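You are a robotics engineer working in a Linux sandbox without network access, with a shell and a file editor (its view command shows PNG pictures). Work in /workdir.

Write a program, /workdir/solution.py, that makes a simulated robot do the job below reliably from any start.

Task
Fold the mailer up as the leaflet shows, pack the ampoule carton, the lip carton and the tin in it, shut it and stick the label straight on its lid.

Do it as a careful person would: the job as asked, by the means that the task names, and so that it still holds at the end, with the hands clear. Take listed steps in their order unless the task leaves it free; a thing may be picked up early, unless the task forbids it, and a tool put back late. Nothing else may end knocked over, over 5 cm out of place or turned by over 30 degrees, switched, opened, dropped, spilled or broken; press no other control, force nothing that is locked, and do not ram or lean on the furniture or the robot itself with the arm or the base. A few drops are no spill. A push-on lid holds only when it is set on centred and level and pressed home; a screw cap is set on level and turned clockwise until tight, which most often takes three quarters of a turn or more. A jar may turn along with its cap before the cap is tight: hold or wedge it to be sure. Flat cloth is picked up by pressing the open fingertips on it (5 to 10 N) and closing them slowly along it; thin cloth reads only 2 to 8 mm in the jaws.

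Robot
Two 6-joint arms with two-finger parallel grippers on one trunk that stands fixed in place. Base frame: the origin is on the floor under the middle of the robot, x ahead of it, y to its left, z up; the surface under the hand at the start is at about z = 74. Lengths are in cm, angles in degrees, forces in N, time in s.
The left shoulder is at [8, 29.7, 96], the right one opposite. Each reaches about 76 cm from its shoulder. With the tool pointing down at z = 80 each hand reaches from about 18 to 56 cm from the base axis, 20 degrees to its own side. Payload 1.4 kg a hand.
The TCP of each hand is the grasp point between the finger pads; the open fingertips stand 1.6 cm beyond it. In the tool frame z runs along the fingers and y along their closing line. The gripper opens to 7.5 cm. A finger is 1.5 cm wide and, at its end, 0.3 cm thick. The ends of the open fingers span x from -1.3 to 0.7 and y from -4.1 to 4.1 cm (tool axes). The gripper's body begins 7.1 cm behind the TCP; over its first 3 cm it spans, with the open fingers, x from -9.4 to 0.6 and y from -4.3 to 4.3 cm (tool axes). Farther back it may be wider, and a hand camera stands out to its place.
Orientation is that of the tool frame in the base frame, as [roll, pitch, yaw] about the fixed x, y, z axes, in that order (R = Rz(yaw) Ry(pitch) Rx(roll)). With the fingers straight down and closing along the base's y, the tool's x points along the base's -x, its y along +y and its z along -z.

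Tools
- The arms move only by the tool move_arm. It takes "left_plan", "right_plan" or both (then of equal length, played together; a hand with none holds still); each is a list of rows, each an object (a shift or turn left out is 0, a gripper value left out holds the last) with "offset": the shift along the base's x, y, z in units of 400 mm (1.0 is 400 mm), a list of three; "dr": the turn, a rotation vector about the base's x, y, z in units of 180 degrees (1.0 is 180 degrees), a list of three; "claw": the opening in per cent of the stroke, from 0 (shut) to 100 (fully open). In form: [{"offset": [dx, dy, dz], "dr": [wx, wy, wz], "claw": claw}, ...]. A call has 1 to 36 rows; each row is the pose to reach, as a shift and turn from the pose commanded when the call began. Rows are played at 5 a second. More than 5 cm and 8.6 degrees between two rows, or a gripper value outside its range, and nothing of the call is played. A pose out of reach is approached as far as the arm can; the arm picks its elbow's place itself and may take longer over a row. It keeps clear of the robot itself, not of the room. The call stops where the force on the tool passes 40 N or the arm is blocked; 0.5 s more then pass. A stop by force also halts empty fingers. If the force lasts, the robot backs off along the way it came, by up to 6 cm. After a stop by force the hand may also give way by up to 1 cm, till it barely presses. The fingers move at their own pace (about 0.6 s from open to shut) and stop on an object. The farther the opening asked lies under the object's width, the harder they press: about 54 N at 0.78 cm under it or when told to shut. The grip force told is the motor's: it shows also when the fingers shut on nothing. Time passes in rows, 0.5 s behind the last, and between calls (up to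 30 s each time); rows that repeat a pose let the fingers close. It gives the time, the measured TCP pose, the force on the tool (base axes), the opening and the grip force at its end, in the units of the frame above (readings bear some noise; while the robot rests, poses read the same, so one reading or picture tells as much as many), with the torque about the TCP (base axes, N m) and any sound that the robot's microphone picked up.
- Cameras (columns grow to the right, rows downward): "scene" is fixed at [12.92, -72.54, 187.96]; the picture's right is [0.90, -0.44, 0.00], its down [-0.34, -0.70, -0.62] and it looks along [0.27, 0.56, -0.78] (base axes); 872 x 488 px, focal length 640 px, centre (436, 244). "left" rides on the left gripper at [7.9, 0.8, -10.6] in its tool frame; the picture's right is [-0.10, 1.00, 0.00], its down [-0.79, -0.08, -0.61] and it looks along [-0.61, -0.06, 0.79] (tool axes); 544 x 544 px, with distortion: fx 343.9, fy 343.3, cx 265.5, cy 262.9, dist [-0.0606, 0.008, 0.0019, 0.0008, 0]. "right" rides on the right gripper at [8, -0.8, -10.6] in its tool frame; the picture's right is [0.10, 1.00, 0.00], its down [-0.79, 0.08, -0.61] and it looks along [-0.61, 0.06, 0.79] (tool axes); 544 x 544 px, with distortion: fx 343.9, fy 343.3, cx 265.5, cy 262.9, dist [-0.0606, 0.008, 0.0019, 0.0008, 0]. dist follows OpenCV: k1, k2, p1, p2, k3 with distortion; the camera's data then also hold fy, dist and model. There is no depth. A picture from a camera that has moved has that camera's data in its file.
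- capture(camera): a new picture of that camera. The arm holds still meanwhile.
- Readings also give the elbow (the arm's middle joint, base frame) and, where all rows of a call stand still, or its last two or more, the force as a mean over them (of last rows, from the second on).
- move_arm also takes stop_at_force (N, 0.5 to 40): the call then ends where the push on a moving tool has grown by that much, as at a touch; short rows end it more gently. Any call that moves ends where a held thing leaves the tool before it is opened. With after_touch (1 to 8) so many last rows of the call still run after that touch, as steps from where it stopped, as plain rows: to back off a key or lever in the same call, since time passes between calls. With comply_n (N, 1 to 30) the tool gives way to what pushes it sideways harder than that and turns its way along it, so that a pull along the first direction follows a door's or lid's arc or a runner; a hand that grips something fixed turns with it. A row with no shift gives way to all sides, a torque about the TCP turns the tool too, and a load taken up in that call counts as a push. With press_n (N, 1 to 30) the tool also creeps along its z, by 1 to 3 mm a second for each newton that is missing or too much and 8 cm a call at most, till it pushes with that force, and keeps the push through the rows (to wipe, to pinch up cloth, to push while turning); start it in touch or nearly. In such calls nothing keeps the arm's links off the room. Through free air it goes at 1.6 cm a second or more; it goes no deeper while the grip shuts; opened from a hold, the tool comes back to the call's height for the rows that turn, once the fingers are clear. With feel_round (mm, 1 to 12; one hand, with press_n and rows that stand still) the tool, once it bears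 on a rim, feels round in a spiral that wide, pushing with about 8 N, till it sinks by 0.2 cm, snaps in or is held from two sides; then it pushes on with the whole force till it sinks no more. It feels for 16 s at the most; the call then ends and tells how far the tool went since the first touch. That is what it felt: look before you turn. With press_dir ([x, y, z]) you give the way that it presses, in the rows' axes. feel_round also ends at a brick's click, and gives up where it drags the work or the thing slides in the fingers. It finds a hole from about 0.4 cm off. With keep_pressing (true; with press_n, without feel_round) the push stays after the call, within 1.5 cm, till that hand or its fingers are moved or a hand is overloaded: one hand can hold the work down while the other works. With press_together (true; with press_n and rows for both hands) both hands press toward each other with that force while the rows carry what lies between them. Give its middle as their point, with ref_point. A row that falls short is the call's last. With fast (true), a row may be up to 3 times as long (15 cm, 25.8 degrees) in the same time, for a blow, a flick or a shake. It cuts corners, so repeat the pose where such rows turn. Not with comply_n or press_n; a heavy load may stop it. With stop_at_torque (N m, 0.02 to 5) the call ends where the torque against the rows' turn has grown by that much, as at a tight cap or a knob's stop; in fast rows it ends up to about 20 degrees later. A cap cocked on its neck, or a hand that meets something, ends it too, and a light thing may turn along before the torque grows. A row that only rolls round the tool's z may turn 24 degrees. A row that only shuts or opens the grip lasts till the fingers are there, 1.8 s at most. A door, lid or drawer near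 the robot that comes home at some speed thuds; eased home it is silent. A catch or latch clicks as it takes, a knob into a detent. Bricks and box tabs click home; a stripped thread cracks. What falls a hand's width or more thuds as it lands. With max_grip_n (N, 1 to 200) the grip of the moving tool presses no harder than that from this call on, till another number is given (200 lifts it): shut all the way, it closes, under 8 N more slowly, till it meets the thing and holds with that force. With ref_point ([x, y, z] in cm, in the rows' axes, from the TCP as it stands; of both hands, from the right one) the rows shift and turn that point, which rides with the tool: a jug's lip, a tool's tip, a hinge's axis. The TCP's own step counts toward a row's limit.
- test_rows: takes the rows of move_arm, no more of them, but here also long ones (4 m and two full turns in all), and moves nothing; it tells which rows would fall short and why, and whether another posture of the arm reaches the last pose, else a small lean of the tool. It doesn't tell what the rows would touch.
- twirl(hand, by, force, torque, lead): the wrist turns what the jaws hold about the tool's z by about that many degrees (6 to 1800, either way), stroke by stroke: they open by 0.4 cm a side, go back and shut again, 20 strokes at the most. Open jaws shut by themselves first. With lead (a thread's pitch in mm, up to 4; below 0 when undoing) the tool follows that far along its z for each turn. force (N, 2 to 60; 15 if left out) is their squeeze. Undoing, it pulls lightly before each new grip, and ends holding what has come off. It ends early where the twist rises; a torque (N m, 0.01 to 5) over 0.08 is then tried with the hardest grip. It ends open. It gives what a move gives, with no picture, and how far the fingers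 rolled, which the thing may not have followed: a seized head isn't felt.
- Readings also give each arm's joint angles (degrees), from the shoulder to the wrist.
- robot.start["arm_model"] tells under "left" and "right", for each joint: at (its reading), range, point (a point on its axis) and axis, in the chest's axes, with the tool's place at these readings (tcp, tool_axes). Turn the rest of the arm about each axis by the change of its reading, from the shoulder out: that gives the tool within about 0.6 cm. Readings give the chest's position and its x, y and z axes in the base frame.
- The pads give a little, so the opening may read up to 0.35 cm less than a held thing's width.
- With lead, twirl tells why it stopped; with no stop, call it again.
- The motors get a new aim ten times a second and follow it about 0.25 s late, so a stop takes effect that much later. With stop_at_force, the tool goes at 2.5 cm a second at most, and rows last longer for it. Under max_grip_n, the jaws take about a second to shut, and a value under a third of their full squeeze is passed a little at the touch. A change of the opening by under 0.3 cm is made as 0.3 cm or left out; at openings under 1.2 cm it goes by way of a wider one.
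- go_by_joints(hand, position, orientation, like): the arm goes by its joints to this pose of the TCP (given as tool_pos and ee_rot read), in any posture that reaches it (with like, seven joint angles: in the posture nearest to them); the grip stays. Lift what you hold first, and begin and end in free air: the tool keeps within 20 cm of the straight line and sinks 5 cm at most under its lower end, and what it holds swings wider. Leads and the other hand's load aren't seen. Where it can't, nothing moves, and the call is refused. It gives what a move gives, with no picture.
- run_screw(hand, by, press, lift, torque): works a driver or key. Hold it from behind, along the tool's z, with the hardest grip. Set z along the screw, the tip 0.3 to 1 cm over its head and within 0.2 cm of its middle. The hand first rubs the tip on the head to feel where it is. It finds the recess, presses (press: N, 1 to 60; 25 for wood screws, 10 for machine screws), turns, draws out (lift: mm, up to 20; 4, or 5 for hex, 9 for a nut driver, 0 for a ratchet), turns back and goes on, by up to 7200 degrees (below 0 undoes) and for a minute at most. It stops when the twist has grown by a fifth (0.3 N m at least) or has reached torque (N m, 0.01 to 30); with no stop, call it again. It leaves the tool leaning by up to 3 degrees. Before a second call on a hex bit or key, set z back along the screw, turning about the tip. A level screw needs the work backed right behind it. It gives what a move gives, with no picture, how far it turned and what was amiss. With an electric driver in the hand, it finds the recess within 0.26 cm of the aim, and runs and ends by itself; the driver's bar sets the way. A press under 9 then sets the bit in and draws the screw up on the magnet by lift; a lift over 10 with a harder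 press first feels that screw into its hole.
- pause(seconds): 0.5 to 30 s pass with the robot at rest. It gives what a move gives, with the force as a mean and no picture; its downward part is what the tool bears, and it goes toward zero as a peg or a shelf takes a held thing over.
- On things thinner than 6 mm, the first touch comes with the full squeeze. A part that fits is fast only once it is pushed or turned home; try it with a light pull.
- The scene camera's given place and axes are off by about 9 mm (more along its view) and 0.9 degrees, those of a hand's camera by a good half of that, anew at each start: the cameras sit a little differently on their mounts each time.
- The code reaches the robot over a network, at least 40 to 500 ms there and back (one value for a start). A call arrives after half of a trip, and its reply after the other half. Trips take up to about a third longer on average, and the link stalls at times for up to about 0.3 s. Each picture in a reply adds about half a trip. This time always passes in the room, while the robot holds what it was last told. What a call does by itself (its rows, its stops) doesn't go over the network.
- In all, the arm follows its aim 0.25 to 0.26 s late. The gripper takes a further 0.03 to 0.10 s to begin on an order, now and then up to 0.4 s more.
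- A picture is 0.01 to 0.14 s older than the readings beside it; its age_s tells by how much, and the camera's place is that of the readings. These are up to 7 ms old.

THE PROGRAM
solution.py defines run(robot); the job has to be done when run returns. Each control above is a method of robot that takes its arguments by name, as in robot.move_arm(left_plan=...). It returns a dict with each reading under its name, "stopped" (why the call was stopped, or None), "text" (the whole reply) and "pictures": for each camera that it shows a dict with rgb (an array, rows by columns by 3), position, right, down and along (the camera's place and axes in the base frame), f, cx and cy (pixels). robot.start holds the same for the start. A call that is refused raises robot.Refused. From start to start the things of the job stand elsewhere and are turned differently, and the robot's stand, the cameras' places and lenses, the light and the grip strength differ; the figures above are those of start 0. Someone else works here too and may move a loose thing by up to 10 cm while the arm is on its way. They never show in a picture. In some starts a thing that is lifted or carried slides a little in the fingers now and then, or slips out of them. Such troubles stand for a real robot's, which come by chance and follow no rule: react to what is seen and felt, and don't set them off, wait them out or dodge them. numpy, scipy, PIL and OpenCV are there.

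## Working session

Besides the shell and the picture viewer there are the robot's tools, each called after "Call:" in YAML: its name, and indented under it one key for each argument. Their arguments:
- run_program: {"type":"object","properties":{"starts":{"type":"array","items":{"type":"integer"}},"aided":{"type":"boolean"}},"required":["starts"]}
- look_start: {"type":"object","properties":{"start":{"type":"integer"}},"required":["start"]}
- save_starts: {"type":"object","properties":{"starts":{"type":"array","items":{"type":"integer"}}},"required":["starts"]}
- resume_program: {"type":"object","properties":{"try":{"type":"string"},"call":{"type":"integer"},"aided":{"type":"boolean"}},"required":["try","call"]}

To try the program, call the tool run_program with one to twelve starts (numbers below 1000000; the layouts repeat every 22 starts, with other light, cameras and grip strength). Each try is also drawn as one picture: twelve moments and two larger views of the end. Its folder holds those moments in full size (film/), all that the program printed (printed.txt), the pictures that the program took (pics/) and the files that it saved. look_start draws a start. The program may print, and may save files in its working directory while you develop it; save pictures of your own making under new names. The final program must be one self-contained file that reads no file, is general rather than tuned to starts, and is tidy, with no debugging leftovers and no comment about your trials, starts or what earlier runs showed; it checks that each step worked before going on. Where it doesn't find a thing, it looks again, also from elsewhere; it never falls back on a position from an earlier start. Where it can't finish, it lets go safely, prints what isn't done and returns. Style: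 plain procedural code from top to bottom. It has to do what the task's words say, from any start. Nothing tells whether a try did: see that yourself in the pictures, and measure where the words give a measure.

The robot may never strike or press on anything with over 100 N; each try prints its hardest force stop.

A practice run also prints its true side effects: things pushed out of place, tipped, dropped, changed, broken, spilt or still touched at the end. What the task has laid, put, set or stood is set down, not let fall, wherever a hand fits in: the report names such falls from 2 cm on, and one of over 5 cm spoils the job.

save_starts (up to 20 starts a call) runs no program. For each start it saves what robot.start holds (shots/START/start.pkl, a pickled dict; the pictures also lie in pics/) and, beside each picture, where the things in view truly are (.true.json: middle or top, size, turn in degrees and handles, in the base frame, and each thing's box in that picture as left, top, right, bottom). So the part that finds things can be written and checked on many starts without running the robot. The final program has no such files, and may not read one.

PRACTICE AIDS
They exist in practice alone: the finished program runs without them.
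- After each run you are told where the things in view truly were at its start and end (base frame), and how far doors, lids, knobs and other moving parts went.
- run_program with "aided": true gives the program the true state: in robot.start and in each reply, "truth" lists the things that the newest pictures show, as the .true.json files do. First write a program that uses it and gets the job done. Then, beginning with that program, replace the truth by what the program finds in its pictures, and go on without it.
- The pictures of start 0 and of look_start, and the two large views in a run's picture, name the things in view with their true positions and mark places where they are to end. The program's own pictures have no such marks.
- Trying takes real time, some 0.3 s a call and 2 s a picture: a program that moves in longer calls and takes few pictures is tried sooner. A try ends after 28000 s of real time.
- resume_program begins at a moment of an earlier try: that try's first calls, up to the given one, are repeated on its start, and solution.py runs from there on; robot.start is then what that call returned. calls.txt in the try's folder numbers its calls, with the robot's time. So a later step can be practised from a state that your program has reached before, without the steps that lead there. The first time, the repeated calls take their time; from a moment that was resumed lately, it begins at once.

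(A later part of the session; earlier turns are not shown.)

```bash
cd /workdir && cat src/50_pack.py src/55_lid.py src/60_label.py; cat dev/aid.py dev/box.py dev/mk dev/lg dev/ed.py
```

```text
# ---------------------------------------------------------------- packing

STACK_V = 1.0


def on_thing(hand, pose, bottom, hold, tilt, gap, up=0.0, down=0.0):
    """A waypoint with the fingers across a thing's width. The hold is the hand's lean and its place along the thing."""
    R = about(X, tilt) @ tool(hold[0], spin=90)
    place = (hold[1], -0.6 * up * np.tan(np.radians(tilt)), bottom + 0.3 + dip(R) + 2.4 * abs(R[2, 1]) + up)
    return at(hand, place, R, gap, (0, 0, -down), pose=pose)


def taking_ways(hand, name, hold, turn, tilt):
    wide = min(GOODS[name][1] + 1.8, FULL_GAP)
    return [on_thing(hand, S.goods[name] + (0, 0, turn), TRAY_FLOOR, hold, tilt, gap, up)
            for gap, up in ((wide, 7), (wide, 2.2), (wide, 0), (0, 0), (0, 9))]


def laying_ways(hand, name, level, hold, turn, tilt):
    width = GOODS[name][1]
    pose = np.array([*placed(S.mailer, (0, STACK_V, 0))[:2], S.mailer[2] + turn])
    return [on_thing(hand, pose, level, hold, tilt, gap, up, down) for gap, up, down in
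            ((width, 9.5 - level, 0), (width, 1.2, 0), (width, -0.15, 2), (width + 0.8, 0, 0), (width + 0.8, 9.5 - level, 0))]


def plan_packing(hand, name, level):
    """The hold, and the turn and tilt for taking and for laying, that are the least trouble."""
    long, wide = GOODS[name][:2]
    turns = range(0, 360, 30) if long == wide else (0, 180)
    turns_in_box = (0, -10, 10, 180, 170, 190) if long > 2 * FLOOR_V - 1 else (90, 270, 0, 180)
    cloud, other = obstacles(without=['clutter']), standing(OTHER[hand])
    options = []
    for hold in product((25, 35, 45, 15, 0), {0, 0.33 * (long - wide)}):
        take = min((trouble(hand, taking_ways(hand, name, hold, turn, tilt), cloud, other) + 0.6 * abs(tilt), turn, tilt)
                   for turn, tilt in product(turns, (0, 7, -7)))
        lay = min((trouble(hand, laying_ways(hand, name, level, hold, turn, tilt), cloud, other)
                   + 0.2 * abs(tilt) + 0.1 * abs(wrap(turn, 90)), turn, tilt) for turn, tilt in product(turns_in_box, (0, 6, -6, 12, -12)))
        options.append((take[0] + lay[0] + 0.5 * hold[1] + 0.02 * abs(hold[0] - 25), hold, take[1:], lay[1:]))
    log(name, min(options))
    return min(options)[1:]


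def pack(name, level):
    hand = 'left'
    long, wide = GOODS[name][:2]
    hold, take, lay = plan_packing(hand, name, level)
    travel(hand, taking_ways(hand, name, hold, *take)[0])
    look(hand)
    ways = taking_ways(hand, name, hold, *take)
    stroke(hand, ways[:2], cm=2.5, settle=0)
    stroke(hand, ways[2:3], cm=0.8)
    grip(hand, 0, force=18, wait=0.6)
    stroke(hand, ways[4:], cm=2, carrying=True)
    local = np.outer(np.linspace(-1, 1, 3) * (long - wide) / 2 - hold[1], about(Y, hold[0])[:, 0])
    S.load[hand] = np.c_[local, np.full(3, wide / 2)]
    travel(hand, laying_ways(hand, name, level, hold, *lay)[0]._replace(gap=0), carrying=True)
    S.load[hand] = NO_LOAD
    look(hand)
    ways = laying_ways(hand, name, level, hold, *lay)
    stroke(hand, [way._replace(gap=0) for way in ways[:2]], cm=2, carrying=True)
    stroke(hand, [ways[2]._replace(gap=0)], cm=0.5, settle=2)
    grip(hand, ways[3].gap)
    stroke(hand, ways[3:], cm=2)
    look(hand)


def pack_goods():
    level = CARD
    for name, size in GOODS.items():
        pack(name, level)
        level += size[2]


# ---------------------------------------------------------------- the lid

LID_HINGE = np.array([0, FLOOR_V + 0.1, WALL + CARD / 2])
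LID = TUCK_V - LID_V


def on_lid(hand, angle, place, R, gap=0.0, down=0.0, finger=None):
    """A waypoint that is given for the upright lid and has turned forward with it by this angle."""
    turn = about(X, angle)
    return at(hand, LID_HINGE + turn @ place, turn @ R, gap, (0, 0, -down), None if finger is None else turn @ finger)


def hold_lid(hand, avoid):
    """Takes the upright lid from the side, across its flat wing."""
    def make(lean, s):
        R = tool(lean, spin=90)
        return [on_lid(hand, 0, (7.2, 0, s) - back * R[:, 2], R, gap) for back, gap in ((9.5, 4.5), (0, 4.5), (0, 0))]
    chosen = choose(hand, make, obstacles(without=['lid', hand + ' wing']), swept(OTHER[hand], avoid), lean=(62, 55, 68), s=(6, 5))
    arrive({hand: make(**chosen)[0], OTHER[hand]: avoid[0]})
    look(hand)
    stroke(hand, make(**chosen)[:2], cm=2.5)
    grip(hand, 0)


def let_lid_go(hand):
    grip(hand, 3.5)
    stroke(hand, [shifted(S.aim[hand], -9.5 * S.aim[hand].R[:, 2])], cm=2.5, settle=0)


def tuck_flap_ways(hand):
    """The tuck flap is creased only so far that it still springs against the front wall, which keeps the lid shut."""
    def make(lean, u):
        return pinch_fold_ways(hand, LID_HINGE + (u, 0, LID), Z, -Y, tool(lean, spin=90), 5.1, S.folds.get('tuck flap', 0), flat=False)
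    chosen = choose(hand, lambda **choice: joined(make(**choice)), obstacles(without=['tuck flap', 'lid', hand + ' wing']), None,
                    lean=(52, 60, 45), u=(1, 3))
    return lambda: make(**chosen)


def wing_ways(hand):
    def make(lean, s):
        return pinch_fold_ways(hand, LID_HINGE + (WING_U + 0.2, 0, s), X, -Y, tool(lean, spin=90), 3.7, S.folds.get(hand + ' wing', 0))
    chosen = choose(hand, lambda **choice: joined(make(**choice)), obstacles(without=[hand + ' wing', 'lid']), None,
                    lean=(60, 56, 64), s=(5.2, 4.6))
    return lambda: make(**chosen)


def fold_standing(hand, make, pressed):
    """Gives back the waypoints that let the flap go."""
    travel(hand, make().enter[0])
    look(hand)
    ways = make()
    pinch_fold(hand, ways, pressed)
    return ways.leave


def fold_lid_flaps():
    """The right hand keeps hold of its wing, so as to steady the lid."""
    tuck = tuck_flap_ways('right')
    hold_lid('left', joined(tuck()))
    stroke('right', fold_standing('right', tuck, 0))
    expect(tuck_flap=63)
    look('right')
    leave = fold_standing('right', wing_ways('right'), 0.4)
    expect(right_wing=172)
    let_lid_go('left')
    stroke('left', fold_standing('left', wing_ways('left'), 0.8), max_grip_n=200)
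    expect(left_wing=95)
    look('left')
    return leave


def shutting_ways(hand, lean, u):
    """The open fingers sit over the lid's front corner and carry it down; one then presses the lid home."""
    def astride(angle, up=0.0, behind=0.0, force=0.0):
        R = about(X, -min(angle + 8, 28)) @ tool(np.interp(angle, (0, 30), (lean, 20)), spin=90)
        gap = 3.9 / abs(R[1, 1])
        down = 1.3 + gap * abs(R[2, 1]) - 0.5 * abs(R[2, 0])
        return on_lid(hand, angle, (u, CARD / 2 + behind, LID - down + up), R, gap + behind, force, Y)

    def on_top(angle, force, up=0.0):
        return on_lid(hand, angle, (u, CARD / 2 + 0.2 + up, 7.4), about(X, -7 - angle) @ tool(20, spin=90), 4.4, force, Y)
    return SimpleNamespace(
        enter=[astride(0, 6, 1.5), astride(0, 3.5, 1.5), astride(0, 2, 1.5, 3), astride(0, 0.6, 1.5, 4), astride(0, 0.2, 0, 4)],
        carry=[astride(angle, force=np.interp(angle, (15, 35), (5, 2.5))) for angle in (5, 15, 25, 35, 45, 52, 58, 63, 68)],
        press=[on_top(70, 7), on_top(76, 8), on_top(83, 8), on_top(90, 10), on_top(90, 16)],
        leave=[on_top(90, 6), on_top(90, 0), on_top(90, 0, 1.5), on_top(90, 0, 8)])


def shut_lid(hand, leave):
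    chosen = choose(hand, lambda **choice: joined(shutting_ways(hand, **choice)),
                    obstacles(without=['lid', 'tuck flap', 'left wing', 'right wing', 'front wall']), None, lean=(35, 25, 45), u=(2, 4))
    travel(hand, shutting_ways(hand, **chosen).enter[0])
    look(hand)
    ways = shutting_ways(hand, **chosen)
    for way in ways.enter[:3]: stroke(hand, [way])
    stroke(OTHER[hand], leave, max_grip_n=200)
    expect(right_wing=100)
    for way in ways.enter[3:] + ways.carry + ways.press + ways.leave: stroke(hand, [way])
    expect(lid=90, tuck_flap=90)
    look(hand)


# ---------------------------------------------------------------- the label

LABEL_U, LABEL_PINCH = 2.1, 1.3
LID_TOP = WALL + CARD


def at_label(pose, height, hold, tilt, gap, ahead=0.0, back=0.0):
    """A waypoint of the right hand that pinches the label's near end by its faces. The hold is the hand's yaw and spin."""
    R = about(X, -tilt) @ tool(0, 90, -hold[0], hold[1])
    level = R[:, 2] * (1, 1, 0)
    tip = np.array([1.7 * cos_sin(hold[0])[1], LABEL_PINCH - LABEL_HALF[1] + ahead, height]) - back * level / length(level)
    return at('right', tip, R, gap, pose=pose)


def label_taking_ways(hold, tilt):
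    return [at_label(S.places['label'], FEEDER_TOP + up, hold, tilt, gap, back=back)
            for gap, back, up in ((4, 4, 0.5), (4, 0, 0.3), (0, 0, 0.3), (0, 0, 6))]


def label_laying_ways(pose, hold, tilt):
    """The label's far edge meets the lid first, and the fingers come down in an arc about it."""
    def way(angle, gap=0.0, back=0.0, up=0.0):
        c, s = np.multiply(cos_sin(angle), 2 * LABEL_HALF[1] - LABEL_PINCH)
        return at_label(pose, LID_TOP + s + up, hold, tilt, gap, 2 * LABEL_HALF[1] - LABEL_PINCH - c, back)
    return SimpleNamespace(over=[way(tilt + 5, up=4), way(tilt + 5, up=1.3)], down=[way(angle) for angle in np.linspace(tilt + 5, 7, 6)],
                           leave=[way(7, 1), way(7, 1, 3), way(7, 1, 3, 6)])


def label_place():
    return np.array([*placed(S.mailer, (LABEL_U, 0, 0))[:2], S.mailer[2]])


def plan_label():
    """The hold, and the hand's tilt for taking and for laying, that are the least trouble."""
    at_feeder, at_box = obstacles(without=['label', 'feeder']), obstacles(without=['lid', 'label'])
    options = []
    for hold in product((0, 20, -20, 40, -40), (90, -90)):
        take = min((trouble('right', label_taking_ways(hold, tilt), at_feeder, None) + 0.15 * max(tilt, 22), tilt) for tilt in (15, 22, 30, 40))
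        lay = min((trouble('right', joined(label_laying_ways(label_place(), hold, tilt)), at_box, None) + 0.08 * tilt, tilt) for tilt in (30, 40, 50))
        options.append((take[0] + lay[0] + 0.03 * abs(hold[0]), hold, take[1], lay[1]))
    log('label', min(options))
    return min(options)[1:]


def on_label(u, v, R, up=0.0, force=0.0):
    return at('left', (-u, v, LID_TOP + dip(R) + up), R, 0, (0, 0, -force), pose=label_place())


def stick_label():
    hold, take, lay = plan_label()
    park('left')
    travel('right', label_taking_ways(hold, take)[0])
    look('right')
    ways = label_taking_ways(hold, take)
    stroke('right', ways[:2])
    stroke('right', ways[2:3], settle=3)
    stroke('right', ways[3:], carrying=True)
    del S.places['label']
    ways = label_laying_ways(label_place(), hold, lay)
    travel('right', ways.over[0], carrying=True)
    stroke('right', ways.over[1:], carrying=True)

    def make(lean, yaw):
        R = tool(lean, 0, yaw, 90)
        return [on_label(-5, 2.5, R, 7), on_label(0, 2.5, R, 2.5), on_label(0, 2.5, R, 0.5), on_label(0, 2.5, R, 0, 6)]
    chosen = choose('left', make, obstacles(without=['lid']), swept('right', ways.down + ways.leave), lean=(25, 35, 45, 55), yaw=(0, -15, -30))
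    travel('left', make(**chosen)[0])
    look('left')
    stroke('right', label_laying_ways(label_place(), hold, lay).down, cm=0.6)
    stroke('left', make(**chosen)[1:])
    stroke('right', label_laying_ways(label_place(), hold, lay).leave, cm=0.6)
    park('right')
    R = tool(chosen['lean'], 0, chosen['yaw'], 90)
    dabs = ((0.8, 0), (0.1, 0), (0, 7), (0, 7), (0.1, 0), (0.8, 0))
    spots = product((0, -2, 2), np.linspace(3.3, -3.3, 6))
    stroke('left', [on_label(0, 2.5, R, 0.8)] + [on_label(u, v, R, *dab) for u, v in spots for dab in dabs])
    let_go('left')
    look('left')


# ================================================================ development aids
import builtins, pickle, json, base64, sys, time
np.set_printoptions(precision=2, suppress=True, linewidth=200)
T = {}; QS = []
DRY = __name__ == '__main__'
def log(*a):
    if DRY: builtins.print(*a)
    else:
        with open('log.txt', 'a') as f: builtins.print(*a, file=f)
def note(r):
    for t in r.get('truth') or []: T[t['name']] = t
def short(n): return ''.join(w[0] if w not in ('wing', 'top') else w[0].upper() for w in n.split())
def angles(r):
    d = {t['name'].replace('mailer ', ''): t for t in r.get('truth') or []}
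    m = d.get('mailer')
    return (f"{m['centre'][0]},{m['centre'][1]},{m['yaw']:.0f} t{m.get('tilt')} " if m else '') + ' '.join(short(n) + ':%.0f' % t['now'] for n, t in sorted(d.items()) if 'now' in t and abs(t['now']) > 1.5)
class Spy:
    def __init__(self, robot): self.r = robot; self.start = robot.start; self.n = 0; self.Refused = robot.Refused; self.looks = []
    def move_arm(self, **kw):
        r = self.r.move_arm(**kw); self.n += 1; note(r)
        extra = [l for l in r['text'].split('\n') if l and not l.startswith(('left_', 'right_', 'left joints allow', 'right joints allow', 'time_s', 'chest', 'truth', 'stops so'))]
        if extra or r['stopped']: log('   TEXT', (r['stopped'] or '')[:170], [e[:150] for e in extra if not e.startswith('stopped')], r['left_ft_force'], r['right_ft_force'])
        return r
    def capture(self, camera):
        r = self.r.capture(camera=camera); self.n += 1; note(r)
        if VERBOSE: log(f'#{self.n + BASE} cap {camera[0]}', angles(r))
        self.looks.append(dict(call=self.n + BASE, camera=camera, truth=dict(T), fresh=[t['name'] for t in r.get('truth') or []], state=state(('room', 'clutter')), reply={k: v for k, v in S.reply.items() if k not in ('pictures', 'truth')}))
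        if not DRY: pickle.dump(self.looks, open('looks.pkl', 'wb'))
        return r
    def __getattr__(self, k): return getattr(self.r, k)
def state(skip=()): return pickle.loads(pickle.dumps({k: (v if k not in ('aim', 'sent') else {h: tuple(w) for h, w in v.items()}) for k, v in vars(S).items() if k not in ('robot', 'reply', *skip)}))
def checkpoint(name):
    log(f'== {name} t={S.reply["time_s"]}')
    if not DRY: pickle.dump((S.robot.n + BASE, state(), T), open(f'cp_{name}.pkl', 'wb'))
def why(arm, cloud, other):
    c = arm.centres[:arm.real]; d, i = cloud.query(c); d = d - arm.radii; r, b = np.unravel_index(d.argmin(), d.shape)
    loc = (cloud.data[i[r, b]] - placed(S.mailer, np.zeros(3))) @ about(Z, S.mailer[2])
    out = 'cloud %.1f ball %d row %d/%d at %s' % (d.min(), b, r, arm.real, loc.round(0))
    out += ' table %.1f' % (c[..., 2] - TABLE - arm.radii)[:, :len(ARM_BALLS)].min()
    out += ' beam %.1f' % (np.hypot(np.maximum(arm.centres[:, 5:, 0] - BEAM[0], 0), np.maximum(arm.centres[:, 5:, 2] - BEAM[1], 0)) - arm.radii[5:]).min()
    if other is not None: out += ' arm %.1f' % min((length(arm.centres[:, :, None] - o[None, None]) - arm.radii[:, None] - other.radii).min() for o in other.centres)
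    return out
_move, _choose = move, choose
def move(plans, *a, **k):
    ok = _move(plans, *a, **k)
    f = sys._getframe(1); names = []
    while f and len(names) < 2:
        if f.f_code.co_name not in ('stroke', 'grip', 'together'): names.append(f'{f.f_code.co_name}:{f.f_lineno}')
        f = f.f_back
    if VERBOSE and not DRY and (VERBOSE > 1 or not names[0].startswith(('travel', 'let_go')) or not ok):
        B = about(Z, S.mailer[2])
        for h, w in list(plans.items())[:1 if names[0].startswith(('lead_round', 'pinch_fold')) else 2]:
            f1 = lambda v: ' '.join('%.1f' % x for x in v)
            log(f'#{S.robot.n + BASE} {names[0].split(":")[0]} {h[0]} tip {f1(tip_on_mailer(h))} err {f1((as_true(h, reading(h)).p - w[-1].p) @ B * (OUTWARD[h], 1, 1))} F {" ".join("%.0f" % x for x in np.array(S.reply[h + "_ft_force"]) @ B * (OUTWARD[h], 1, 1))} g{S.reply[h + "_finger_gap"]} |', angles(S.reply))
    return ok
def choose(hand, make, cloud, other, **choices):
    t = time.time(); c = _choose(hand, make, cloud, other, **choices); ways = make(**c); arm = swept(hand, ways)
    cost = trouble(hand, ways, cloud, other)
    if cost > 3 or (DRY and '-v' in sys.argv):
        log('  choose', sys._getframe(1).f_code.co_name, hand[0], {k: (v if np.ndim(v) < 2 else [i for i, x in enumerate(choices[k]) if x is v][0]) for k, v in c.items()},
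            'cost %.1f margin %.0f q3 %.0f strain %.0f room %.1f (%.1fs)' % (cost, limit_margin(arm.q), arm.q[:, 2].min(), arm.strain, room_for(arm, cloud, other).min(), time.time() - t), why(arm, cloud, other) if room_for(arm, cloud, other).min() < 1 else '')
    return c
_stroke = stroke
def stroke(hand, ways, *a, **k):
    if sys._getframe(1).f_code.co_name == 'travel':
        arm = swept(hand, [S.aim[hand]._replace(push=np.zeros(3)), *ways]); room = room_for(arm, obstacles(), standing(OTHER[hand])).min()
        if room < 1: log('  TRAVEL', hand, sys._getframe(2).f_code.co_name, 'room %.1f margin %.0f' % (room, limit_margin(arm.q)), why(arm, obstacles(), standing(OTHER[hand])))
    return _stroke(hand, ways, *a, **k)
def pose_of(t): return np.array([t['centre'][0], t['centre'][1], t['yaw']])
def true_folds(): return {**({'front wall': 0} if DRY else {}), **{n[7:].replace('lid wing', 'wing'): t['now'] for n, t in T.items() if 'now' in t and n.startswith('mailer ')}}
_learn = learn
def learn(fit):
    ok = _learn(fit); tf = true_folds(); st = dict(zip(NAMES[1:], fit.state[9:]))
    line = '   fit %s %s sh %.2f st %.2f n%d cam %.1f %.1f' % (fit.view.hand[0], 'ok' if ok else 'BAD', fit.share, fit.stray, len(fit.view.edges), length(fit.state[:3]), length(fit.state[3:6]))
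    line += ' M %.1f %.1f %.0f' % tuple(fit.state[6:9])
    if 'mailer' in T: d = fit.state[6:9] - pose_of(T['mailer']); line += ' (d %.1f %.1f %.1f)' % (d[0], d[1], wrap(d[2]))
    line += ''.join(' %s:%.0f%s' % (short(n), st[n], '/%.0f' % tf[n] if n in tf else '') for n in st if n in fit.guessed or abs(st[n] - tf.get(n, st[n])) > 12)
    if VERBOSE or not ok: log(line)
    return ok
class Dry:
    Refused = RuntimeError
    def __init__(self, start):
        self.start = pickle.load(open(f'/workdir/shots/{start}/start.pkl', 'rb')); self.time = 0; self.pics = 0
        self.start['truth'] = sum((json.load(open(f'/workdir/shots/{start}/pics/000_{c}.true.json'))['things'] for c in ('scene', 'left', 'right')), [])
        self.s = {k: v for k, v in self.start.items() if k != 'truth'}; self.s['text'] = ''
    def move_arm(self, **kw):
        for h in HANDS:
            for r in kw.get(h + '_plan', [])[-1:]:
                self.s[h + '_tool_pos'] = np.array(self.s[h + '_tool_pos']) + 40 * np.array(r['offset'])
                self.s[h + '_ee_rot'] = Rotation.from_matrix(turned(180 * np.array(r['dr'])) @ Rotation.from_euler('xyz', self.s[h + '_ee_rot'], degrees=True).as_matrix()).as_euler('xyz', degrees=True)
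                self.s[h + '_finger_gap'] = r['claw'] * 0.075; n = len(kw[h + '_plan'])
        self.s['time_s'] = round(self.s['time_s'] + 0.8 + 0.2 * n, 1)
        return dict(self.s)
    def capture(self, camera): return dict(self.s)
def begin(robot):
    global BASE
    _set_up(robot); S.robot = Spy(robot); note(robot.start); S.done = []
    if RESUME:
        BASE, st, t = pickle.loads(base64.b64decode(RESUME)); T.update(t)
        for k, v in st.items(): setattr(S, k, v if k not in ('aim', 'sent') else {h: Way(*w) for h, w in v.items()})
        if not DRY: note(robot.start)
        else:
            for h, w in S.sent.items(): robot.s.update({h + '_tool_pos': w.p - FINGERTIP * w.R[:, 2], h + '_ee_rot': Rotation.from_matrix(w.R).as_euler('xyz', degrees=True)})
_set_up, set_up = set_up, begin
def print(*a):
    log('PRINT', *a)
    if not DRY: builtins.print(*a)
    else:
        import traceback; traceback.print_exc(limit=-6) if sys.exc_info()[0] else None; raise SystemExit
def tracked(f):
    def g(*a, **k):
        name = '_'.join([f.__name__] + [x for x in a if isinstance(x, str)]).replace(' ', '_')
        if DRY and ('-v' in sys.argv or 'slide' in name or 'front_ear_right' in name or 'roll' in name): log('>', name, S.mailer)
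        if not DRY and sys._getframe(1).f_code.co_name.endswith('_next'): checkpoint('%03d_%s' % (S.robot.n + BASE, name))
        if name == STOP: raise Stop
        return f(*a, **k)
    return g
class Stop(Exception): pass
STOP = None
for n in 'fold_front_wall fold_front_ear lift_side_flap fold_back_ear roll_left_side roll_right_side slide_box pack fold_lid_flaps shut_lid stick_label lay_straight'.split(): globals()[n] = tracked(globals()[n])
if DRY:
    def look(hand, guesses=None, spread=None):
        S.robot.looks.append(0); S.folds.update({n: a[-1] for n, a in (guesses or {}).items()})
    def picture(hand): S.robot.looks.append(0)
    def find_mailer(views, unsure=()): return True
    def tip_on_mailer(hand): return (S.aim[hand].p - placed(S.mailer, np.zeros(3))) @ about(Z, S.mailer[2]) * (OUTWARD[hand], 1, 1)
    def true_up(hand): pass
    def pinch(hand, name, force=200): grip(hand, 0, force)
    _roll = roll_side
    def roll_side(hand):
        try: _roll(hand)
        except Failed as e:
            if 'click' not in str(e): raise
            S.latched.append(hand)
    def survey(unsure=()):
        look_from(LOOKOUTS)
        if hasattr(S, 'room'): return
        S.mailer = pose_of(T['mailer']); S.mailer[2] = wrap(S.mailer[2] + 90) - 90; L = S.places['label'] = pose_of(T['label']); S.places['feeder'] = np.r_[placed(L, (0, 4.3, 0))[:2], L[2]]; S.edge = L[0] - 24
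        tray = pose_of(T['goods tray']) if 'goods tray' in T else np.array([T['tin']['centre'][0] + 2.5, T['tin']['centre'][1], T['tin']['yaw']])
        cl = np.zeros(TABLE_CELLS.shape[:2], np.uint8)
        for pose, size in ((tray, (13.5, 30.5)), (S.places['feeder'], (12.5, 15)), (np.array([S.edge + 70, S.mailer[1], -90]), (36, 38))):
            cl |= (abs((TABLE_CELLS - placed(pose, np.zeros(3))) @ about(Z, pose[2]))[..., :2] < np.array(size) / 2).all(-1)
        S.clutter = TABLE_CELLS[cl > 0]; S.room = cv2.distanceTransform(1 - cl, cv2.DIST_L2, 5) - cv2.distanceTransform(cl, cv2.DIST_L2, 5) - 0.5 + cl
BASE, VERBOSE, RESUME = 0, 1, None
def run(robot):
    set_up(robot)
    try:
        if not RESUME: survey(); checkpoint('survey')
        see_through(fold_next, 16); checkpoint('box'); log('DONE box')
    except Failed as e: log('FAILED', e)
    except Stop: log('STOPPED')
#!/usr/bin/env python3
"""mk TEST [-r cp.pkl] [-d starts...] [-u]: builds solution.py from src + dev aids, and dry-runs it"""
import sys,glob,base64,subprocess,os
os.chdir('/workdir'); a=sys.argv[1:]
parts=sorted(glob.glob('src/*.py'))+['dev/aid.py']+[a[0]]
s=''.join(open(p).read() for p in parts)
if '-r' in a: s+='RESUME = %r\n'%base64.b64encode(open(a[a.index('-r')+1],'rb').read())
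s+='''if DRY:
    run(Dry(int(sys.argv[1]))); print('dry ok', S.reply['time_s'], 's', S.robot.n, 'calls', len(S.robot.looks), 'looks')
'''
open('solution.py','w').write(s); compile(s,'solution.py','exec')
if '-d' in a:
    for k in a[a.index('-d')+1:]:
        if not k.isdigit(): break
        r=subprocess.run(['python3','solution.py',k]+(['-v'] if '-v' in a else []),capture_output=True,text=True)
        print('--- start',k); print('\n'.join(l for l in r.stdout.split('\n') if l and ' cap ' not in l and 'CHECKP' not in l)+r.stderr[-1200:])
#!/bin/bash
# lg [run-number-or-dir] [grep pattern]
cd /workdir; if [ -z "$1" ] || [ "$1" = - ]; then d=$(ls -d runs/* | tail -1); else d=$(ls -d runs/$1* | tail -1); fi; echo $d; grep -E "${2:-.}" $d/log.txt | cut -c1-200; cat $d/printed.txt | tail -8
def sub(path, old, new, count=1):
    path = '/workdir/' + path
    s = open(path).read(); assert old in s, (path, old[:70]); open(path, 'w').write(s.replace(old, new, count))
def between(path, first, last, new):
    """replaces from `first` up to (not including) `last`"""
    path = '/workdir/' + path
    s = open(path).read(); a = s.index(first); b = s.index(last, a) if last else len(s)
    open(path, 'w').write(s[:a] + new + s[b:])
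A, M, V, L, F, W, P, D, B, R = ('src/' + n + '.py' for n in '10_arm 20_mailer 30_vision 35_look 40_fold 45_walls 50_pack 55_lid 60_label 70_run'.split())
```

```bash
cd /workdir && ls runs | tail -9; sed -n 1,110p runs/071_start0*/log.txt | cut -c1-190
```

```text
070_start9
071_start0
071_start10
071_start11
071_start15
071_start2
071_start20
071_start6
071_start9
#3 cap l 41.0,0.2,-74 t0 
#4 cap r 41.0,0.2,-74 t0 
#7 cap l 41.0,0.2,-74 t0 
#8 cap r 41.0,0.2,-74 t0 
#11 cap l 41.0,0.2,-74 t0 
#12 cap r 41.0,0.2,-74 t0 
   fit l ok sh 0.71 st 0.01 n923 cam 0.8 2.5 M 40.8 0.2 284 (d -0.2 -0.0 -1.6)
   fit l ok sh 0.66 st 0.01 n917 cam 0.2 0.5 M 41.3 0.1 -76 (d 0.3 -0.1 -1.5)
   fit r ok sh 0.71 st 0.01 n786 cam 0.5 3.0 M 41.4 -0.0 -75 (d 0.4 -0.2 -1.0)
   fit r ok sh 0.81 st 0.02 n695 cam 0.1 0.6 M 41.2 -0.1 -75 (d 0.2 -0.3 -0.6)
   fit l ok sh 0.70 st 0.01 n539 cam 0.2 0.4 M 41.0 0.0 -74 (d -0.0 -0.2 -0.1)
   fit r ok sh 0.80 st 0.01 n353 cam 0.2 0.2 M 40.8 -0.1 -74 (d -0.2 -0.3 -0.3)
== survey t=17.4
== 012_fold_front_wall t=17.4
#15 cap l 41.0,0.2,-74 t0 
   fit l ok sh 0.66 st 0.01 n693 cam 0.1 0.3 M 41.4 0.0 -74 (d 0.4 -0.2 -0.1)
#16 cap r 41.0,0.2,-74 t0 
   fit r ok sh 0.69 st 0.01 n715 cam 0.0 0.0 M 41.1 -0.3 -75 (d 0.1 -0.5 -0.6)
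#17 drag l tip 17.0 7.3 1.3 err 0.2 -0.0 -0.3 F -1 0 2 g0.0 | 41.0,0.2,-74 t0 
#17 drag r tip 16.9 -7.5 1.5 err 0.1 -0.2 -0.1 F -0 1 2 g0.0 | 41.0,0.2,-74 t0 
#18 drag l tip 17.1 7.3 0.0 err 0.3 -0.0 -0.1 F 2 -5 8 g0.0 | 41.0,0.2,-74 t0 
#18 drag r tip 17.0 -7.5 0.1 err 0.2 -0.2 0.0 F -0 3 8 g0.0 | 41.0,0.2,-74 t0 
#19 drag l tip 13.4 7.2 0.9 err 0.3 -0.2 -0.1 F -2 1 -4 g0.0 | 38.3,-1.6,-85 t0 
#19 drag r tip 15.7 -15.5 1.2 err 0.3 0.2 0.1 F -1 1 -3 g0.0 | 38.3,-1.6,-85 t0 
#20 drag l tip 17.0 7.2 10.0 err 0.2 -0.1 -0.0 F 0 -1 -2 g0.0 | 38.3,-1.6,-85 t0 
#20 drag r tip 17.0 -7.1 10.1 err 0.2 0.2 0.0 F -0 -1 -3 g0.0 | 38.3,-1.6,-85 t0 
#21 cap l 38.3,-1.6,-85 t0 
#22 cap r 38.3,-1.6,-85 t0 
   fit r ok sh 0.71 st 0.00 n630 cam 0.0 0.1 M 38.3 -2.0 -85 (d 0.0 -0.4 -0.1)
   fit l ok sh 0.63 st 0.01 n592 cam 0.2 0.2 M 38.6 -1.9 -85 (d 0.3 -0.3 -0.1)
#25 cap l 38.3,-1.6,-85 t0 
   fit l ok sh 0.63 st 0.01 n607 cam 0.0 0.1 M 38.6 -1.9 -85 (d 0.3 -0.3 0.1)
#26 cap r 38.3,-1.6,-85 t0 
   fit r ok sh 0.68 st 0.02 n721 cam 0.0 0.1 M 38.5 -2.0 -85 (d 0.2 -0.4 -0.1)
#27 drag l tip 17.0 7.3 1.4 err 0.2 -0.1 -0.2 F 0 -3 3 g0.0 | 38.3,-1.6,-85 t0 
#27 drag r tip 17.1 -7.4 1.4 err 0.3 -0.1 -0.1 F -0 -0 3 g0.0 | 38.3,-1.6,-85 t0 
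#28 drag l tip 17.0 7.3 0.1 err 0.2 -0.0 -0.0 F -2 3 6 g0.0 | 38.3,-1.6,-85 t0 
#28 drag r tip 17.1 -7.4 0.1 err 0.3 -0.1 0.0 F 1 -2 9 g0.0 | 38.3,-1.6,-85 t0 
#29 drag l tip 15.8 7.7 0.9 err 0.2 0.0 -0.2 F -2 1 -3 g0.0 | 37.9,-3.2,-86 t0 
#29 drag r tip 16.9 -9.5 1.2 err 0.3 0.3 0.1 F -1 4 -3 g0.0 | 37.9,-3.2,-86 t0 
#30 drag l tip 17.1 7.3 10.0 err 0.3 -0.1 -0.0 F 1 -4 -2 g0.0 | 37.9,-3.2,-86 t0 
#30 drag r tip 17.0 -7.2 10.2 err 0.2 0.2 0.1 F 0 -2 -4 g0.0 | 37.9,-3.2,-86 t0 
#31 cap l 37.9,-3.2,-86 t0 
#32 cap r 37.9,-3.2,-86 t0 
   fit r ok sh 0.68 st 0.01 n789 cam 0.0 0.2 M 38.0 -3.5 -87 (d 0.1 -0.3 -0.5)
   fit l ok sh 0.66 st 0.01 n582 cam 0.1 0.1 M 38.1 -3.4 -86 (d 0.2 -0.2 -0.4)
#35 cap l 37.9,-3.2,-86 t0 
   fit l ok sh 0.71 st 0.00 n561 cam 0.1 0.1 M 37.7 -3.9 -86 (d -0.2 -0.7 -0.4)
#36 hold_down l tip 3.9 4.6 2.1 err 0.0 -0.1 -0.4 F 4 -8 2 g0.0 | 37.9,-3.2,-86 t0 
#37 hold_down l tip 4.2 4.2 0.4 err 0.3 -0.5 -0.1 F 1 -1 25 g0.0 | 37.9,-3.2,-86 t0 
#38 cap r 37.9,-3.2,-86 t0 
   fit r ok sh 0.67 st 0.01 n458 cam 0.1 0.2 M 38.0 -3.2 -86 (d 0.1 -0.0 -0.1)
#39 pry_front_wall r tip -1.6 -11.1 1.5 err 0.1 -0.1 -0.1 F 6 -3 2 g5.96 | 37.9,-3.2,-86 t0 
#40 pry_front_wall r tip -1.7 -11.2 0.0 err -0.0 -0.2 -0.4 F -1 0 7 g5.96 | 37.9,-3.2,-86 t0 
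#41 pry_front_wall r tip -1.9 -9.1 -0.0 err -0.3 0.6 -0.1 F 4 -12 5 g6.05 | 37.9,-3.2,-86 t0 
floor -0.41 edge -0.57
#42 pry_front_wall r tip -2.7 -8.6 0.9 err -0.2 0.5 0.0 F -4 -2 -3 g6.03 | 38.0,-3.3,-85 t0 fw:5
#43 pry_front_wall r tip -2.6 -5.4 6.4 err -0.1 0.4 0.4 F 4 -6 -1 g3.21 | 38.2,-3.3,-85 t1 fw:70
#44 pry_front_wall r tip -1.7 -11.0 9.7 err -0.1 -0.0 0.1 F -0 -1 -3 g6.01 | 38.2,-3.3,-85 t0 fw:32
#45 cap r 38.2,-3.3,-85 t0 fw:32
   fit r ok sh 0.73 st 0.00 n363 cam 0.0 0.1 M 38.5 -3.4 -85 (d 0.3 -0.1 -0.2) fw:34/32
#46 fold_front_wall r tip 2.2 -13.9 2.5 err 0.1 -0.1 -0.1 F 1 -1 3 g0.0 | 38.2,-3.3,-85 t0 fw:32
#47 fold_front_wall r tip 2.1 -1.5 1.4 err -0.0 -0.8 0.3 F -1 -8 26 g0.0 | 38.2,-3.3,-85 t0 fw:161 lfe:-78 rfe:-78
#48 fold_front_wall r tip 1.9 -9.9 10.4 err -0.2 -0.1 0.1 F -0 -0 -2 g0.0 | 38.2,-3.3,-85 t0 fw:87 lfe:-39 rfe:-39
#49 cap r 38.2,-3.3,-85 t0 fw:87 lfe:-39 rfe:-39
   fit r ok sh 0.60 st 0.00 n644 cam 0.0 0.1 M 38.4 -3.4 -85 (d 0.2 -0.1 0.3) fw:87/87 lfe:-38/-39 rfe:0/-39
== 050_slide_box_right t=87.8
#54 cap r 38.2,-3.3,-85 t0 fw:87 lfe:-39 rfe:-39
   fit r ok sh 0.72 st 0.01 n364 cam 0.0 0.0 M 38.3 -3.6 -85 (d 0.1 -0.3 -0.3) rfe:-0/-39
#55 hold_front_wall r tip 3.7 -6.0 4.4 err 0.2 -0.1 -0.1 F -1 0 2 g2.97 | 38.2,-3.3,-85 t0 fw:87 lfe:-39 rfe:-39
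#56 pinch r tip 3.8 -6.0 4.3 err 0.3 -0.1 -0.2 F -1 -0 3 g0.24 | 38.0,-3.3,-85 t0 fw:85 lfe:-39 rfe:-39
#57 hold_front_wall r tip 4.0 -6.2 4.1 err 0.5 -0.3 -0.4 F -1 -2 14 g0.24 | 38.0,-3.3,-85 t0 fw:85 lfe:-39 rfe:-39
#58 slide_box r tip 1.1 -7.9 4.4 err 0.3 -0.1 -0.1 F 3 -2 1 g0.24 | 36.2,-1.4,-90 t0 fw:85 lfe:-39 rfe:-39
#59 release r tip 3.5 -5.8 4.6 err -0.0 0.1 0.1 F 0 -1 -4 g0.24 | 36.3,-1.1,-90 t1 fw:85 lfe:-39 rfe:-39
#60 release r tip 3.3 -5.7 4.7 err -0.2 0.2 0.2 F 1 -1 -2 g3.04 | 36.4,-1.1,-90 t0 fw:84 lfe:-39 rfe:-39
#61 release r tip 3.4 -5.9 11.5 err -0.1 0.0 0.0 F 2 -0 -2 g3.04 | 36.4,-1.1,-90 t0 fw:84 lfe:-39 rfe:-39
#62 cap r 36.4,-1.1,-90 t0 fw:84 lfe:-39 rfe:-39
   fit r ok sh 0.72 st 0.01 n388 cam 0.0 0.0 M 36.3 -1.1 -90 (d -0.1 0.0 -0.4) rfe:-0/-39
== 062_fold_front_ear_right t=104.5
#65 true_up l tip 3.5 -6.0 9.5 err 0.0 -0.1 -0.5 F -1 2 0 g4.07 | 36.4,-1.1,-90 t0 fw:84 lfe:-39 rfe:-39
#66 cap l 36.4,-1.1,-90 t0 fw:84 lfe:-39 rfe:-39
   fit l ok sh 0.62 st 0.03 n519 cam 0.0 0.1 M 36.3 -1.8 -90 (d -0.1 -0.7 -0.3) rfe:-1/-39
#67 hold_front_wall l tip 3.5 -5.8 4.7 err -0.0 0.1 0.2 F 1 -1 2 g2.97 | 36.4,-1.1,-90 t0 fw:84 lfe:-39 rfe:-39
#68 pinch l tip 3.4 -5.8 4.6 err -0.1 0.1 0.1 F 0 -0 2 g0.26 | 36.4,-1.1,-90 t0 fw:85 lfe:-39 rfe:-39
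#69 hold_front_wall l tip 3.6 -5.9 4.5 err 0.1 0.0 0.0 F -1 3 14 g0.26 | 36.4,-1.1,-90 t0 fw:85 lfe:-39 rfe:-39
#70 cap r 36.4,-1.1,-90 t0 fw:85 lfe:-39 rfe:-39
   fit r ok sh 0.54 st 0.06 n460 cam 0.0 0.2 M 36.4 -1.3 -90 (d 0.0 -0.2 0.1) rfe:0/-39
#71 pinch_fold r tip 13.5 -11.2 2.3 err 0.2 -0.0 -0.3 F 2 1 4 g5.74 | 36.4,-1.1,-90 t0 fw:85 lfe:-39 rfe:-46
#72 lead_round r tip 14.0 -8.0 2.4 err 0.1 -0.0 -0.2 F 1 -3 1 g4.6 | 36.4,-1.1,-90 t0 fw:85 lfe:-39 rfe:-39
#73 lead_round r tip 13.9 -7.1 2.3 err 0.1 0.0 -0.3 F -0 -2 1 g4.6 | 36.4,-1.1,-90 t0 fw:85 lfe:-39 rfe:-39
#74 lead_round r tip 13.7 -6.6 2.2 err 0.2 -0.3 -0.4 F 0 -3 0 g4.6 | 36.4,-1.1,-90 t0 fw:85 lfe:-39 rfe:-36
#75 lead_round r tip 13.3 -6.2 2.1 err 0.3 -0.5 -0.5 F 2 -2 0 g4.6 | 36.4,-1.1,-90 t0 fw:85 lfe:-39 rfe:-30
#76 lead_round r tip 12.5 -5.7 2.2 err 0.2 -0.6 -0.4 F 2 -2 1 g4.6 | 36.4,-1.1,-90 t0 fw:85 lfe:-39 rfe:-24
#77 lead_round r tip 11.9 -5.2 2.3 err 0.2 -0.5 -0.3 F 1 -3 1 g4.6 | 36.4,-1.1,-90 t0 fw:85 lfe:-39 rfe:-20
#78 lead_round r tip 11.0 -4.9 2.2 err 0.2 -0.4 -0.4 F 0 -0 1 g4.6 | 36.4,-1.1,-90 t0 fw:85 lfe:-39 rfe:-19
#79 lead_round r tip 10.0 -4.9 2.3 err 0.2 -0.4 -0.3 F 2 -3 1 g4.6 | 36.4,-1.1,-90 t0 fw:85 lfe:-39 rfe:-23
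#80 lead_round r tip 9.2 -5.0 2.3 err 0.2 -0.4 -0.3 F 3 -3 1 g4.29 | 36.4,-1.1,-90 t0 fw:85 lfe:-39 rfe:-28
#81 lead_round r tip 8.3 -4.9 2.4 err 0.2 -0.1 -0.2 F 1 1 0 g3.89 | 36.4,-1.1,-89 t0 fw:85 lfe:-39 rfe:-30
#82 pinch_fold r tip 8.0 -5.1 2.2 err 0.4 -0.5 -0.4 F 2 -4 0 g2.6 | 36.4,-1.1,-89 t0 fw:85 lfe:-39 rfe:-22
#83 pinch_fold r tip 7.8 -5.5 2.4 err 0.2 0.2 -0.2 F -1 3 0 g0.24 | 36.4,-1.0,-89 t0 fw:87 lfe:-39 rfe:-5
#84 fold_front_ear r tip 14.5 -4.4 8.5 err 0.2 0.1 0.1 F -1 -0 -3 g4.51 | 36.4,-1.0,-89 t0 fw:86 lfe:-39 rfe:-20
#85 cap r 36.4,-1.0,-89 t0 fw:85 lfe:-39 rfe:-20
   fit r ok sh 0.64 st 0.02 n758 cam 0.1 0.0 M 36.5 -1.3 -90 (d 0.1 -0.3 -0.7) rfe:-19/-20
#86 release l tip 2.8 -5.9 4.9 err -0.3 0.2 0.4 F 1 -2 -3 g0.26 | 36.5,-1.2,-89 t0 fw:85 lfe:-39 rfe:-20
#87 release l tip 2.7 -5.8 5.0 err -0.4 0.3 0.5 F 0 0 -3 g2.97 | 36.5,-1.2,-89 t0 fw:85 lfe:-39 rfe:-20
#88 release l tip 2.9 -6.0 12.0 err -0.2 0.1 0.5 F -0 -0 -3 g2.97 | 36.5,-1.2,-89 t0 fw:85 lfe:-39 rfe:-20
== 088_fold_front_ear_right t=141.3
#91 cap l 36.5,-1.2,-89 t0 fw:85 lfe:-39 rfe:-20
   fit l ok sh 0.68 st 0.00 n498 cam 0.0 0.1 M 36.6 -1.7 -89 (d 0.1 -0.5 -0.3)
#92 hold_front_wall l tip 3.5 -5.9 4.7 err -0.0 0.0 0.2 F -0 0 2 g2.97 | 36.5,-1.2,-89 t0 fw:85 lfe:-39 rfe:-20
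```

```bash
cd /workdir && grep -h "TEXT" runs/071_start*/log.txt | cut -c1-330 | sort | uniq -c | sort -rn | head -40; grep -h -i "out of reach" runs/071_start*/calls.txt | head -3 | cut -c1-600
```

```text
      1    TEXT stopped in row 9 (left hand): the arm was blocked (hand on something outside); the commanded pose is now the measured one [] [5.9, -1.9, 0.6] [-1.9, -0.6, 4.1]
      1    TEXT stopped in row 8 (right hand): the force on the tool passed its limit at 42 N (the readings are from after the stop); the commanded pose is now the measured one [] [-2.3, 1.5, 1.9] [-1.1, 0.0, -0.1]
      1    TEXT stopped in row 7 (right hand): the force on the tool passed its limit at 42 N (the readings are from after the stop); the commanded pose is now the measured one [] [-5.2, 4.7, 2.4] [-3.9, -1.3, 3.4]
      1    TEXT stopped in row 7 (right hand): the force on the tool passed its limit at 40 N (the readings are from after the stop); the commanded pose is now the measured one [] [-2.5, 2.3, 3.7] [0.2, -1.5, 0.1]
      1    TEXT stopped in row 7 (left hand): the force on the tool passed its limit at 40 N (the readings are from after the stop); the commanded pose is now the measured one [] [4.3, 0.1, -1.6] [0.1, -0.3, 0.9]
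      1    TEXT stopped in row 7 (left hand): the force on the tool passed its limit at 40 N (the readings are from after the stop); the commanded pose is now the measured one [] [0.6, -1.7, 0.1] [2.5, 0.6, 1.1]
      1    TEXT stopped in row 6 (right hand): the force on the tool passed its limit at 40 N (the readings are from after the stop); the commanded pose is now the measured one [] [-2.0, 2.0, 2.4] [-0.6, -0.4, 2.2]
      1    TEXT stopped in row 6 (right hand): the force on the tool passed its limit at 40 N (the readings are from after the stop); the commanded pose is now the measured one [] [-1.2, 1.4, 2.9] [1.0, 0.1, 1.9]
      1    TEXT stopped in row 6 (right hand): the force on the tool passed its limit at 40 N (the readings are from after the stop); the commanded pose is now the measured one [] [-0.8, 0.8, 3.0] [-0.8, 0.5, 0.1]
      1    TEXT stopped in row 6 (left hand): the force on the tool passed its limit at 40 N (the readings are from after the stop); the commanded pose is now the measured one [] [0.7, -1.2, -0.6] [3.6, 1.6, -0.6]
      1    TEXT stopped in row 5 (right hand): the force on the tool passed its limit at 40 N (the readings are from after the stop); the commanded pose is now the measured one [] [-3.4, 2.2, 2.9] [0.5, 1.4, 0.4]
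      1    TEXT stopped in row 5 (right hand): the force on the tool passed its limit at 40 N (the readings are from after the stop); the commanded pose is now the measured one [] [-0.2, 0.3, -0.4] [0.2, 0.9, 0.8]
      1    TEXT stopped in row 5 (right hand): the force on the tool passed its limit at 40 N (the readings are from after the stop); the commanded pose is now the measured one [] [-0.1, 0.1, 0.9] [0.2, 2.3, -4.6]
      1    TEXT stopped in row 4 (right hand): the force on the tool passed its limit at 40 N (the readings are from after the stop); the commanded pose is now the measured one [] [1.5, 0.8, -0.3] [3.2, 0.5, 0.8]
      1    TEXT stopped in row 4 (right hand): the force on the tool passed its limit at 40 N (the readings are from after the stop); the commanded pose is now the measured one [] [0.5, 1.5, -0.6] [1.9, 0.1, 3.8]
      1    TEXT stopped in row 4 (right hand): the force on the tool passed its limit at 40 N (the readings are from after the stop); the commanded pose is now the measured one [] [-2.0, 2.4, 3.3] [0.1, -0.9, 2.2]
      1    TEXT stopped in row 4 (right hand): the force on the tool passed its limit at 40 N (the readings are from after the stop); the commanded pose is now the measured one [] [-1.8, 1.2, 2.7] [-1.0, 0.7, 0.1]
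      1    TEXT stopped in row 4 (right hand): the force on the tool passed its limit at 40 N (the readings are from after the stop); the commanded pose is now the measured one [] [-0.9, 1.3, 1.6] [-2.3, -0.4, 0.2]
      1    TEXT stopped in row 4 (left hand): the held thing left the tool; the commanded pose is now the measured one [] [-0.4, -0.9, -2.7] [0.5, -0.6, 1.6]
      1    TEXT stopped in row 4 (left hand): the held thing left the tool; the commanded pose is now the measured one [] [-0.3, -0.3, 0.7] [0.0, 0.0, 0.7]
      1    TEXT stopped in row 4 (left hand): the force on the tool passed its limit at 40 N (the readings are from after the stop); the commanded pose is now the measured one [] [4.3, 0.2, -0.3] [-1.2, -0.3, -0.1]
      1    TEXT stopped in row 4 (left hand): the arm was blocked (hand on something outside); the commanded pose is now the measured one [] [4.9, -3.3, 0.7] [0.2, 0.4, 0.2]
      1    TEXT stopped in row 21 (right hand): the force on the tool passed its limit at 44 N (the readings are from after the stop); the commanded pose is now the measured one [] [1.2, -0.9, 1.1] [-0.6, 0.0, 2.8]
      1    TEXT stopped in row 20 (right hand): the force on the tool passed its limit at 45 N (the readings are from after the stop); the commanded pose is now the measured one [] [5.2, -1.7, -0.6] [-4.0, -1.5, 2.6]
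      1    TEXT stopped in row 20 (right hand): the force on the tool passed its limit at 41 N (the readings are from after the stop); the commanded pose is now the measured one [] [3.3, -1.1, 1.2] [-3.4, -0.4, 4.6]
      1    TEXT stopped in row 2 (left hand): the force on the tool passed its limit at 40 N (the readings are from after the stop); the commanded pose is now the measured one [] [1.7, 0.1, 1.2] [-0.5, -1.0, 1.0]
      1    TEXT stopped in row 10 (left hand): the arm was blocked (hand on something outside); the commanded pose is now the measured one [] [6.5, -3.1, 0.0] [-0.1, 0.1, -0.1]
      1    TEXT stopped in row 10 (left hand): the arm was blocked (hand on something outside); the commanded pose is now the measured one [] [5.2, -2.4, 1.1] [0.0, 0.6, 0.4]
      1    TEXT stopped in row 10 (left hand): the arm was blocked (hand on something outside); the commanded pose is now the measured one [] [-3.3, 2.9, 3.3] [1.4, 0.1, 0.5]
      1    TEXT stopped in row 1 (left hand): the held thing left the tool; the commanded pose is now the measured one [] [-0.9, -0.1, 0.6] [0.5, 0.8, 0.1]
      1    TEXT  ['right hand out of reach, approached as far as the arm can: row 4 (row 4: the arm would meet the other arm; short by 0.9 cm and 2.0 degrees)'] [1.6, 1.7, 25.1] [-15.0, -3.2, 4.7]
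      1    TEXT  ['right hand out of reach, approached as far as the arm can: row 4 (row 4: the arm would meet the other arm; short by 0.3 cm and 1.0 degrees)'] [6.3, -1.5, 19.9] [-12.7, -5.3, 5.1]
      1    TEXT  ['right hand out of reach, approached as far as the arm can: row 3 (row 3: the arm would meet the other arm; short by 0.9 cm and 1.0 degrees)'] [4.9, -1.8, 23.8] [-7.9, -2.6, 1.1]
      1    TEXT  ['right hand out of reach, approached as far as the arm can: row 1 (row 1: the arm would meet the other arm; short by 2.1 cm and 1.0 degrees)'] [7.0, -1.7, 19.9] [-9.6, -3.9, 6.5]
      1    TEXT  ['right hand out of reach, approached as far as the arm can: row 1 (row 1: the arm would meet the other arm; short by 2.1 cm and 1.0 degrees)'] [3.2, 1.3, 24.4] [-11.9, -3.6, 5.8]
      1    TEXT  ['right hand out of reach, approached as far as the arm can: row 1 (row 1: the arm would meet the other arm; short by 2.0 cm and 1.0 degrees)'] [5.6, -1.5, 23.9] [-5.4, -3.9, 3.3]
      1    TEXT  ['heard: click, click'] [0.2, 0.6, 22.2] [-5.0, -1.6, 18.5]
      1    TEXT  ["right hand out of reach, approached as far as the arm can: row 4 (row 4: the arm would meet the robot's body; short by 1.2 cm and 0.0 degrees)"] [1.4, -2.6, 23.6] [2.8, 0.7, -5.7]
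      1    TEXT  ["right hand out of reach, approached as far as the arm can: row 4 (row 4: the arm would meet the robot's body; short by 1.0 cm and 0.0 degrees)"] [1.3, -0.2, 26.5] [2.6, 0.8, -2.6]
      1    TEXT  ["right hand out of reach, approached as far as the arm can: row 4 (row 4: the arm would meet the robot's body; short by 0.4 cm and 1.0 degrees)"] [-1.6, 0.3, 7.8] [-0.1, -1.6, 7.8]
```

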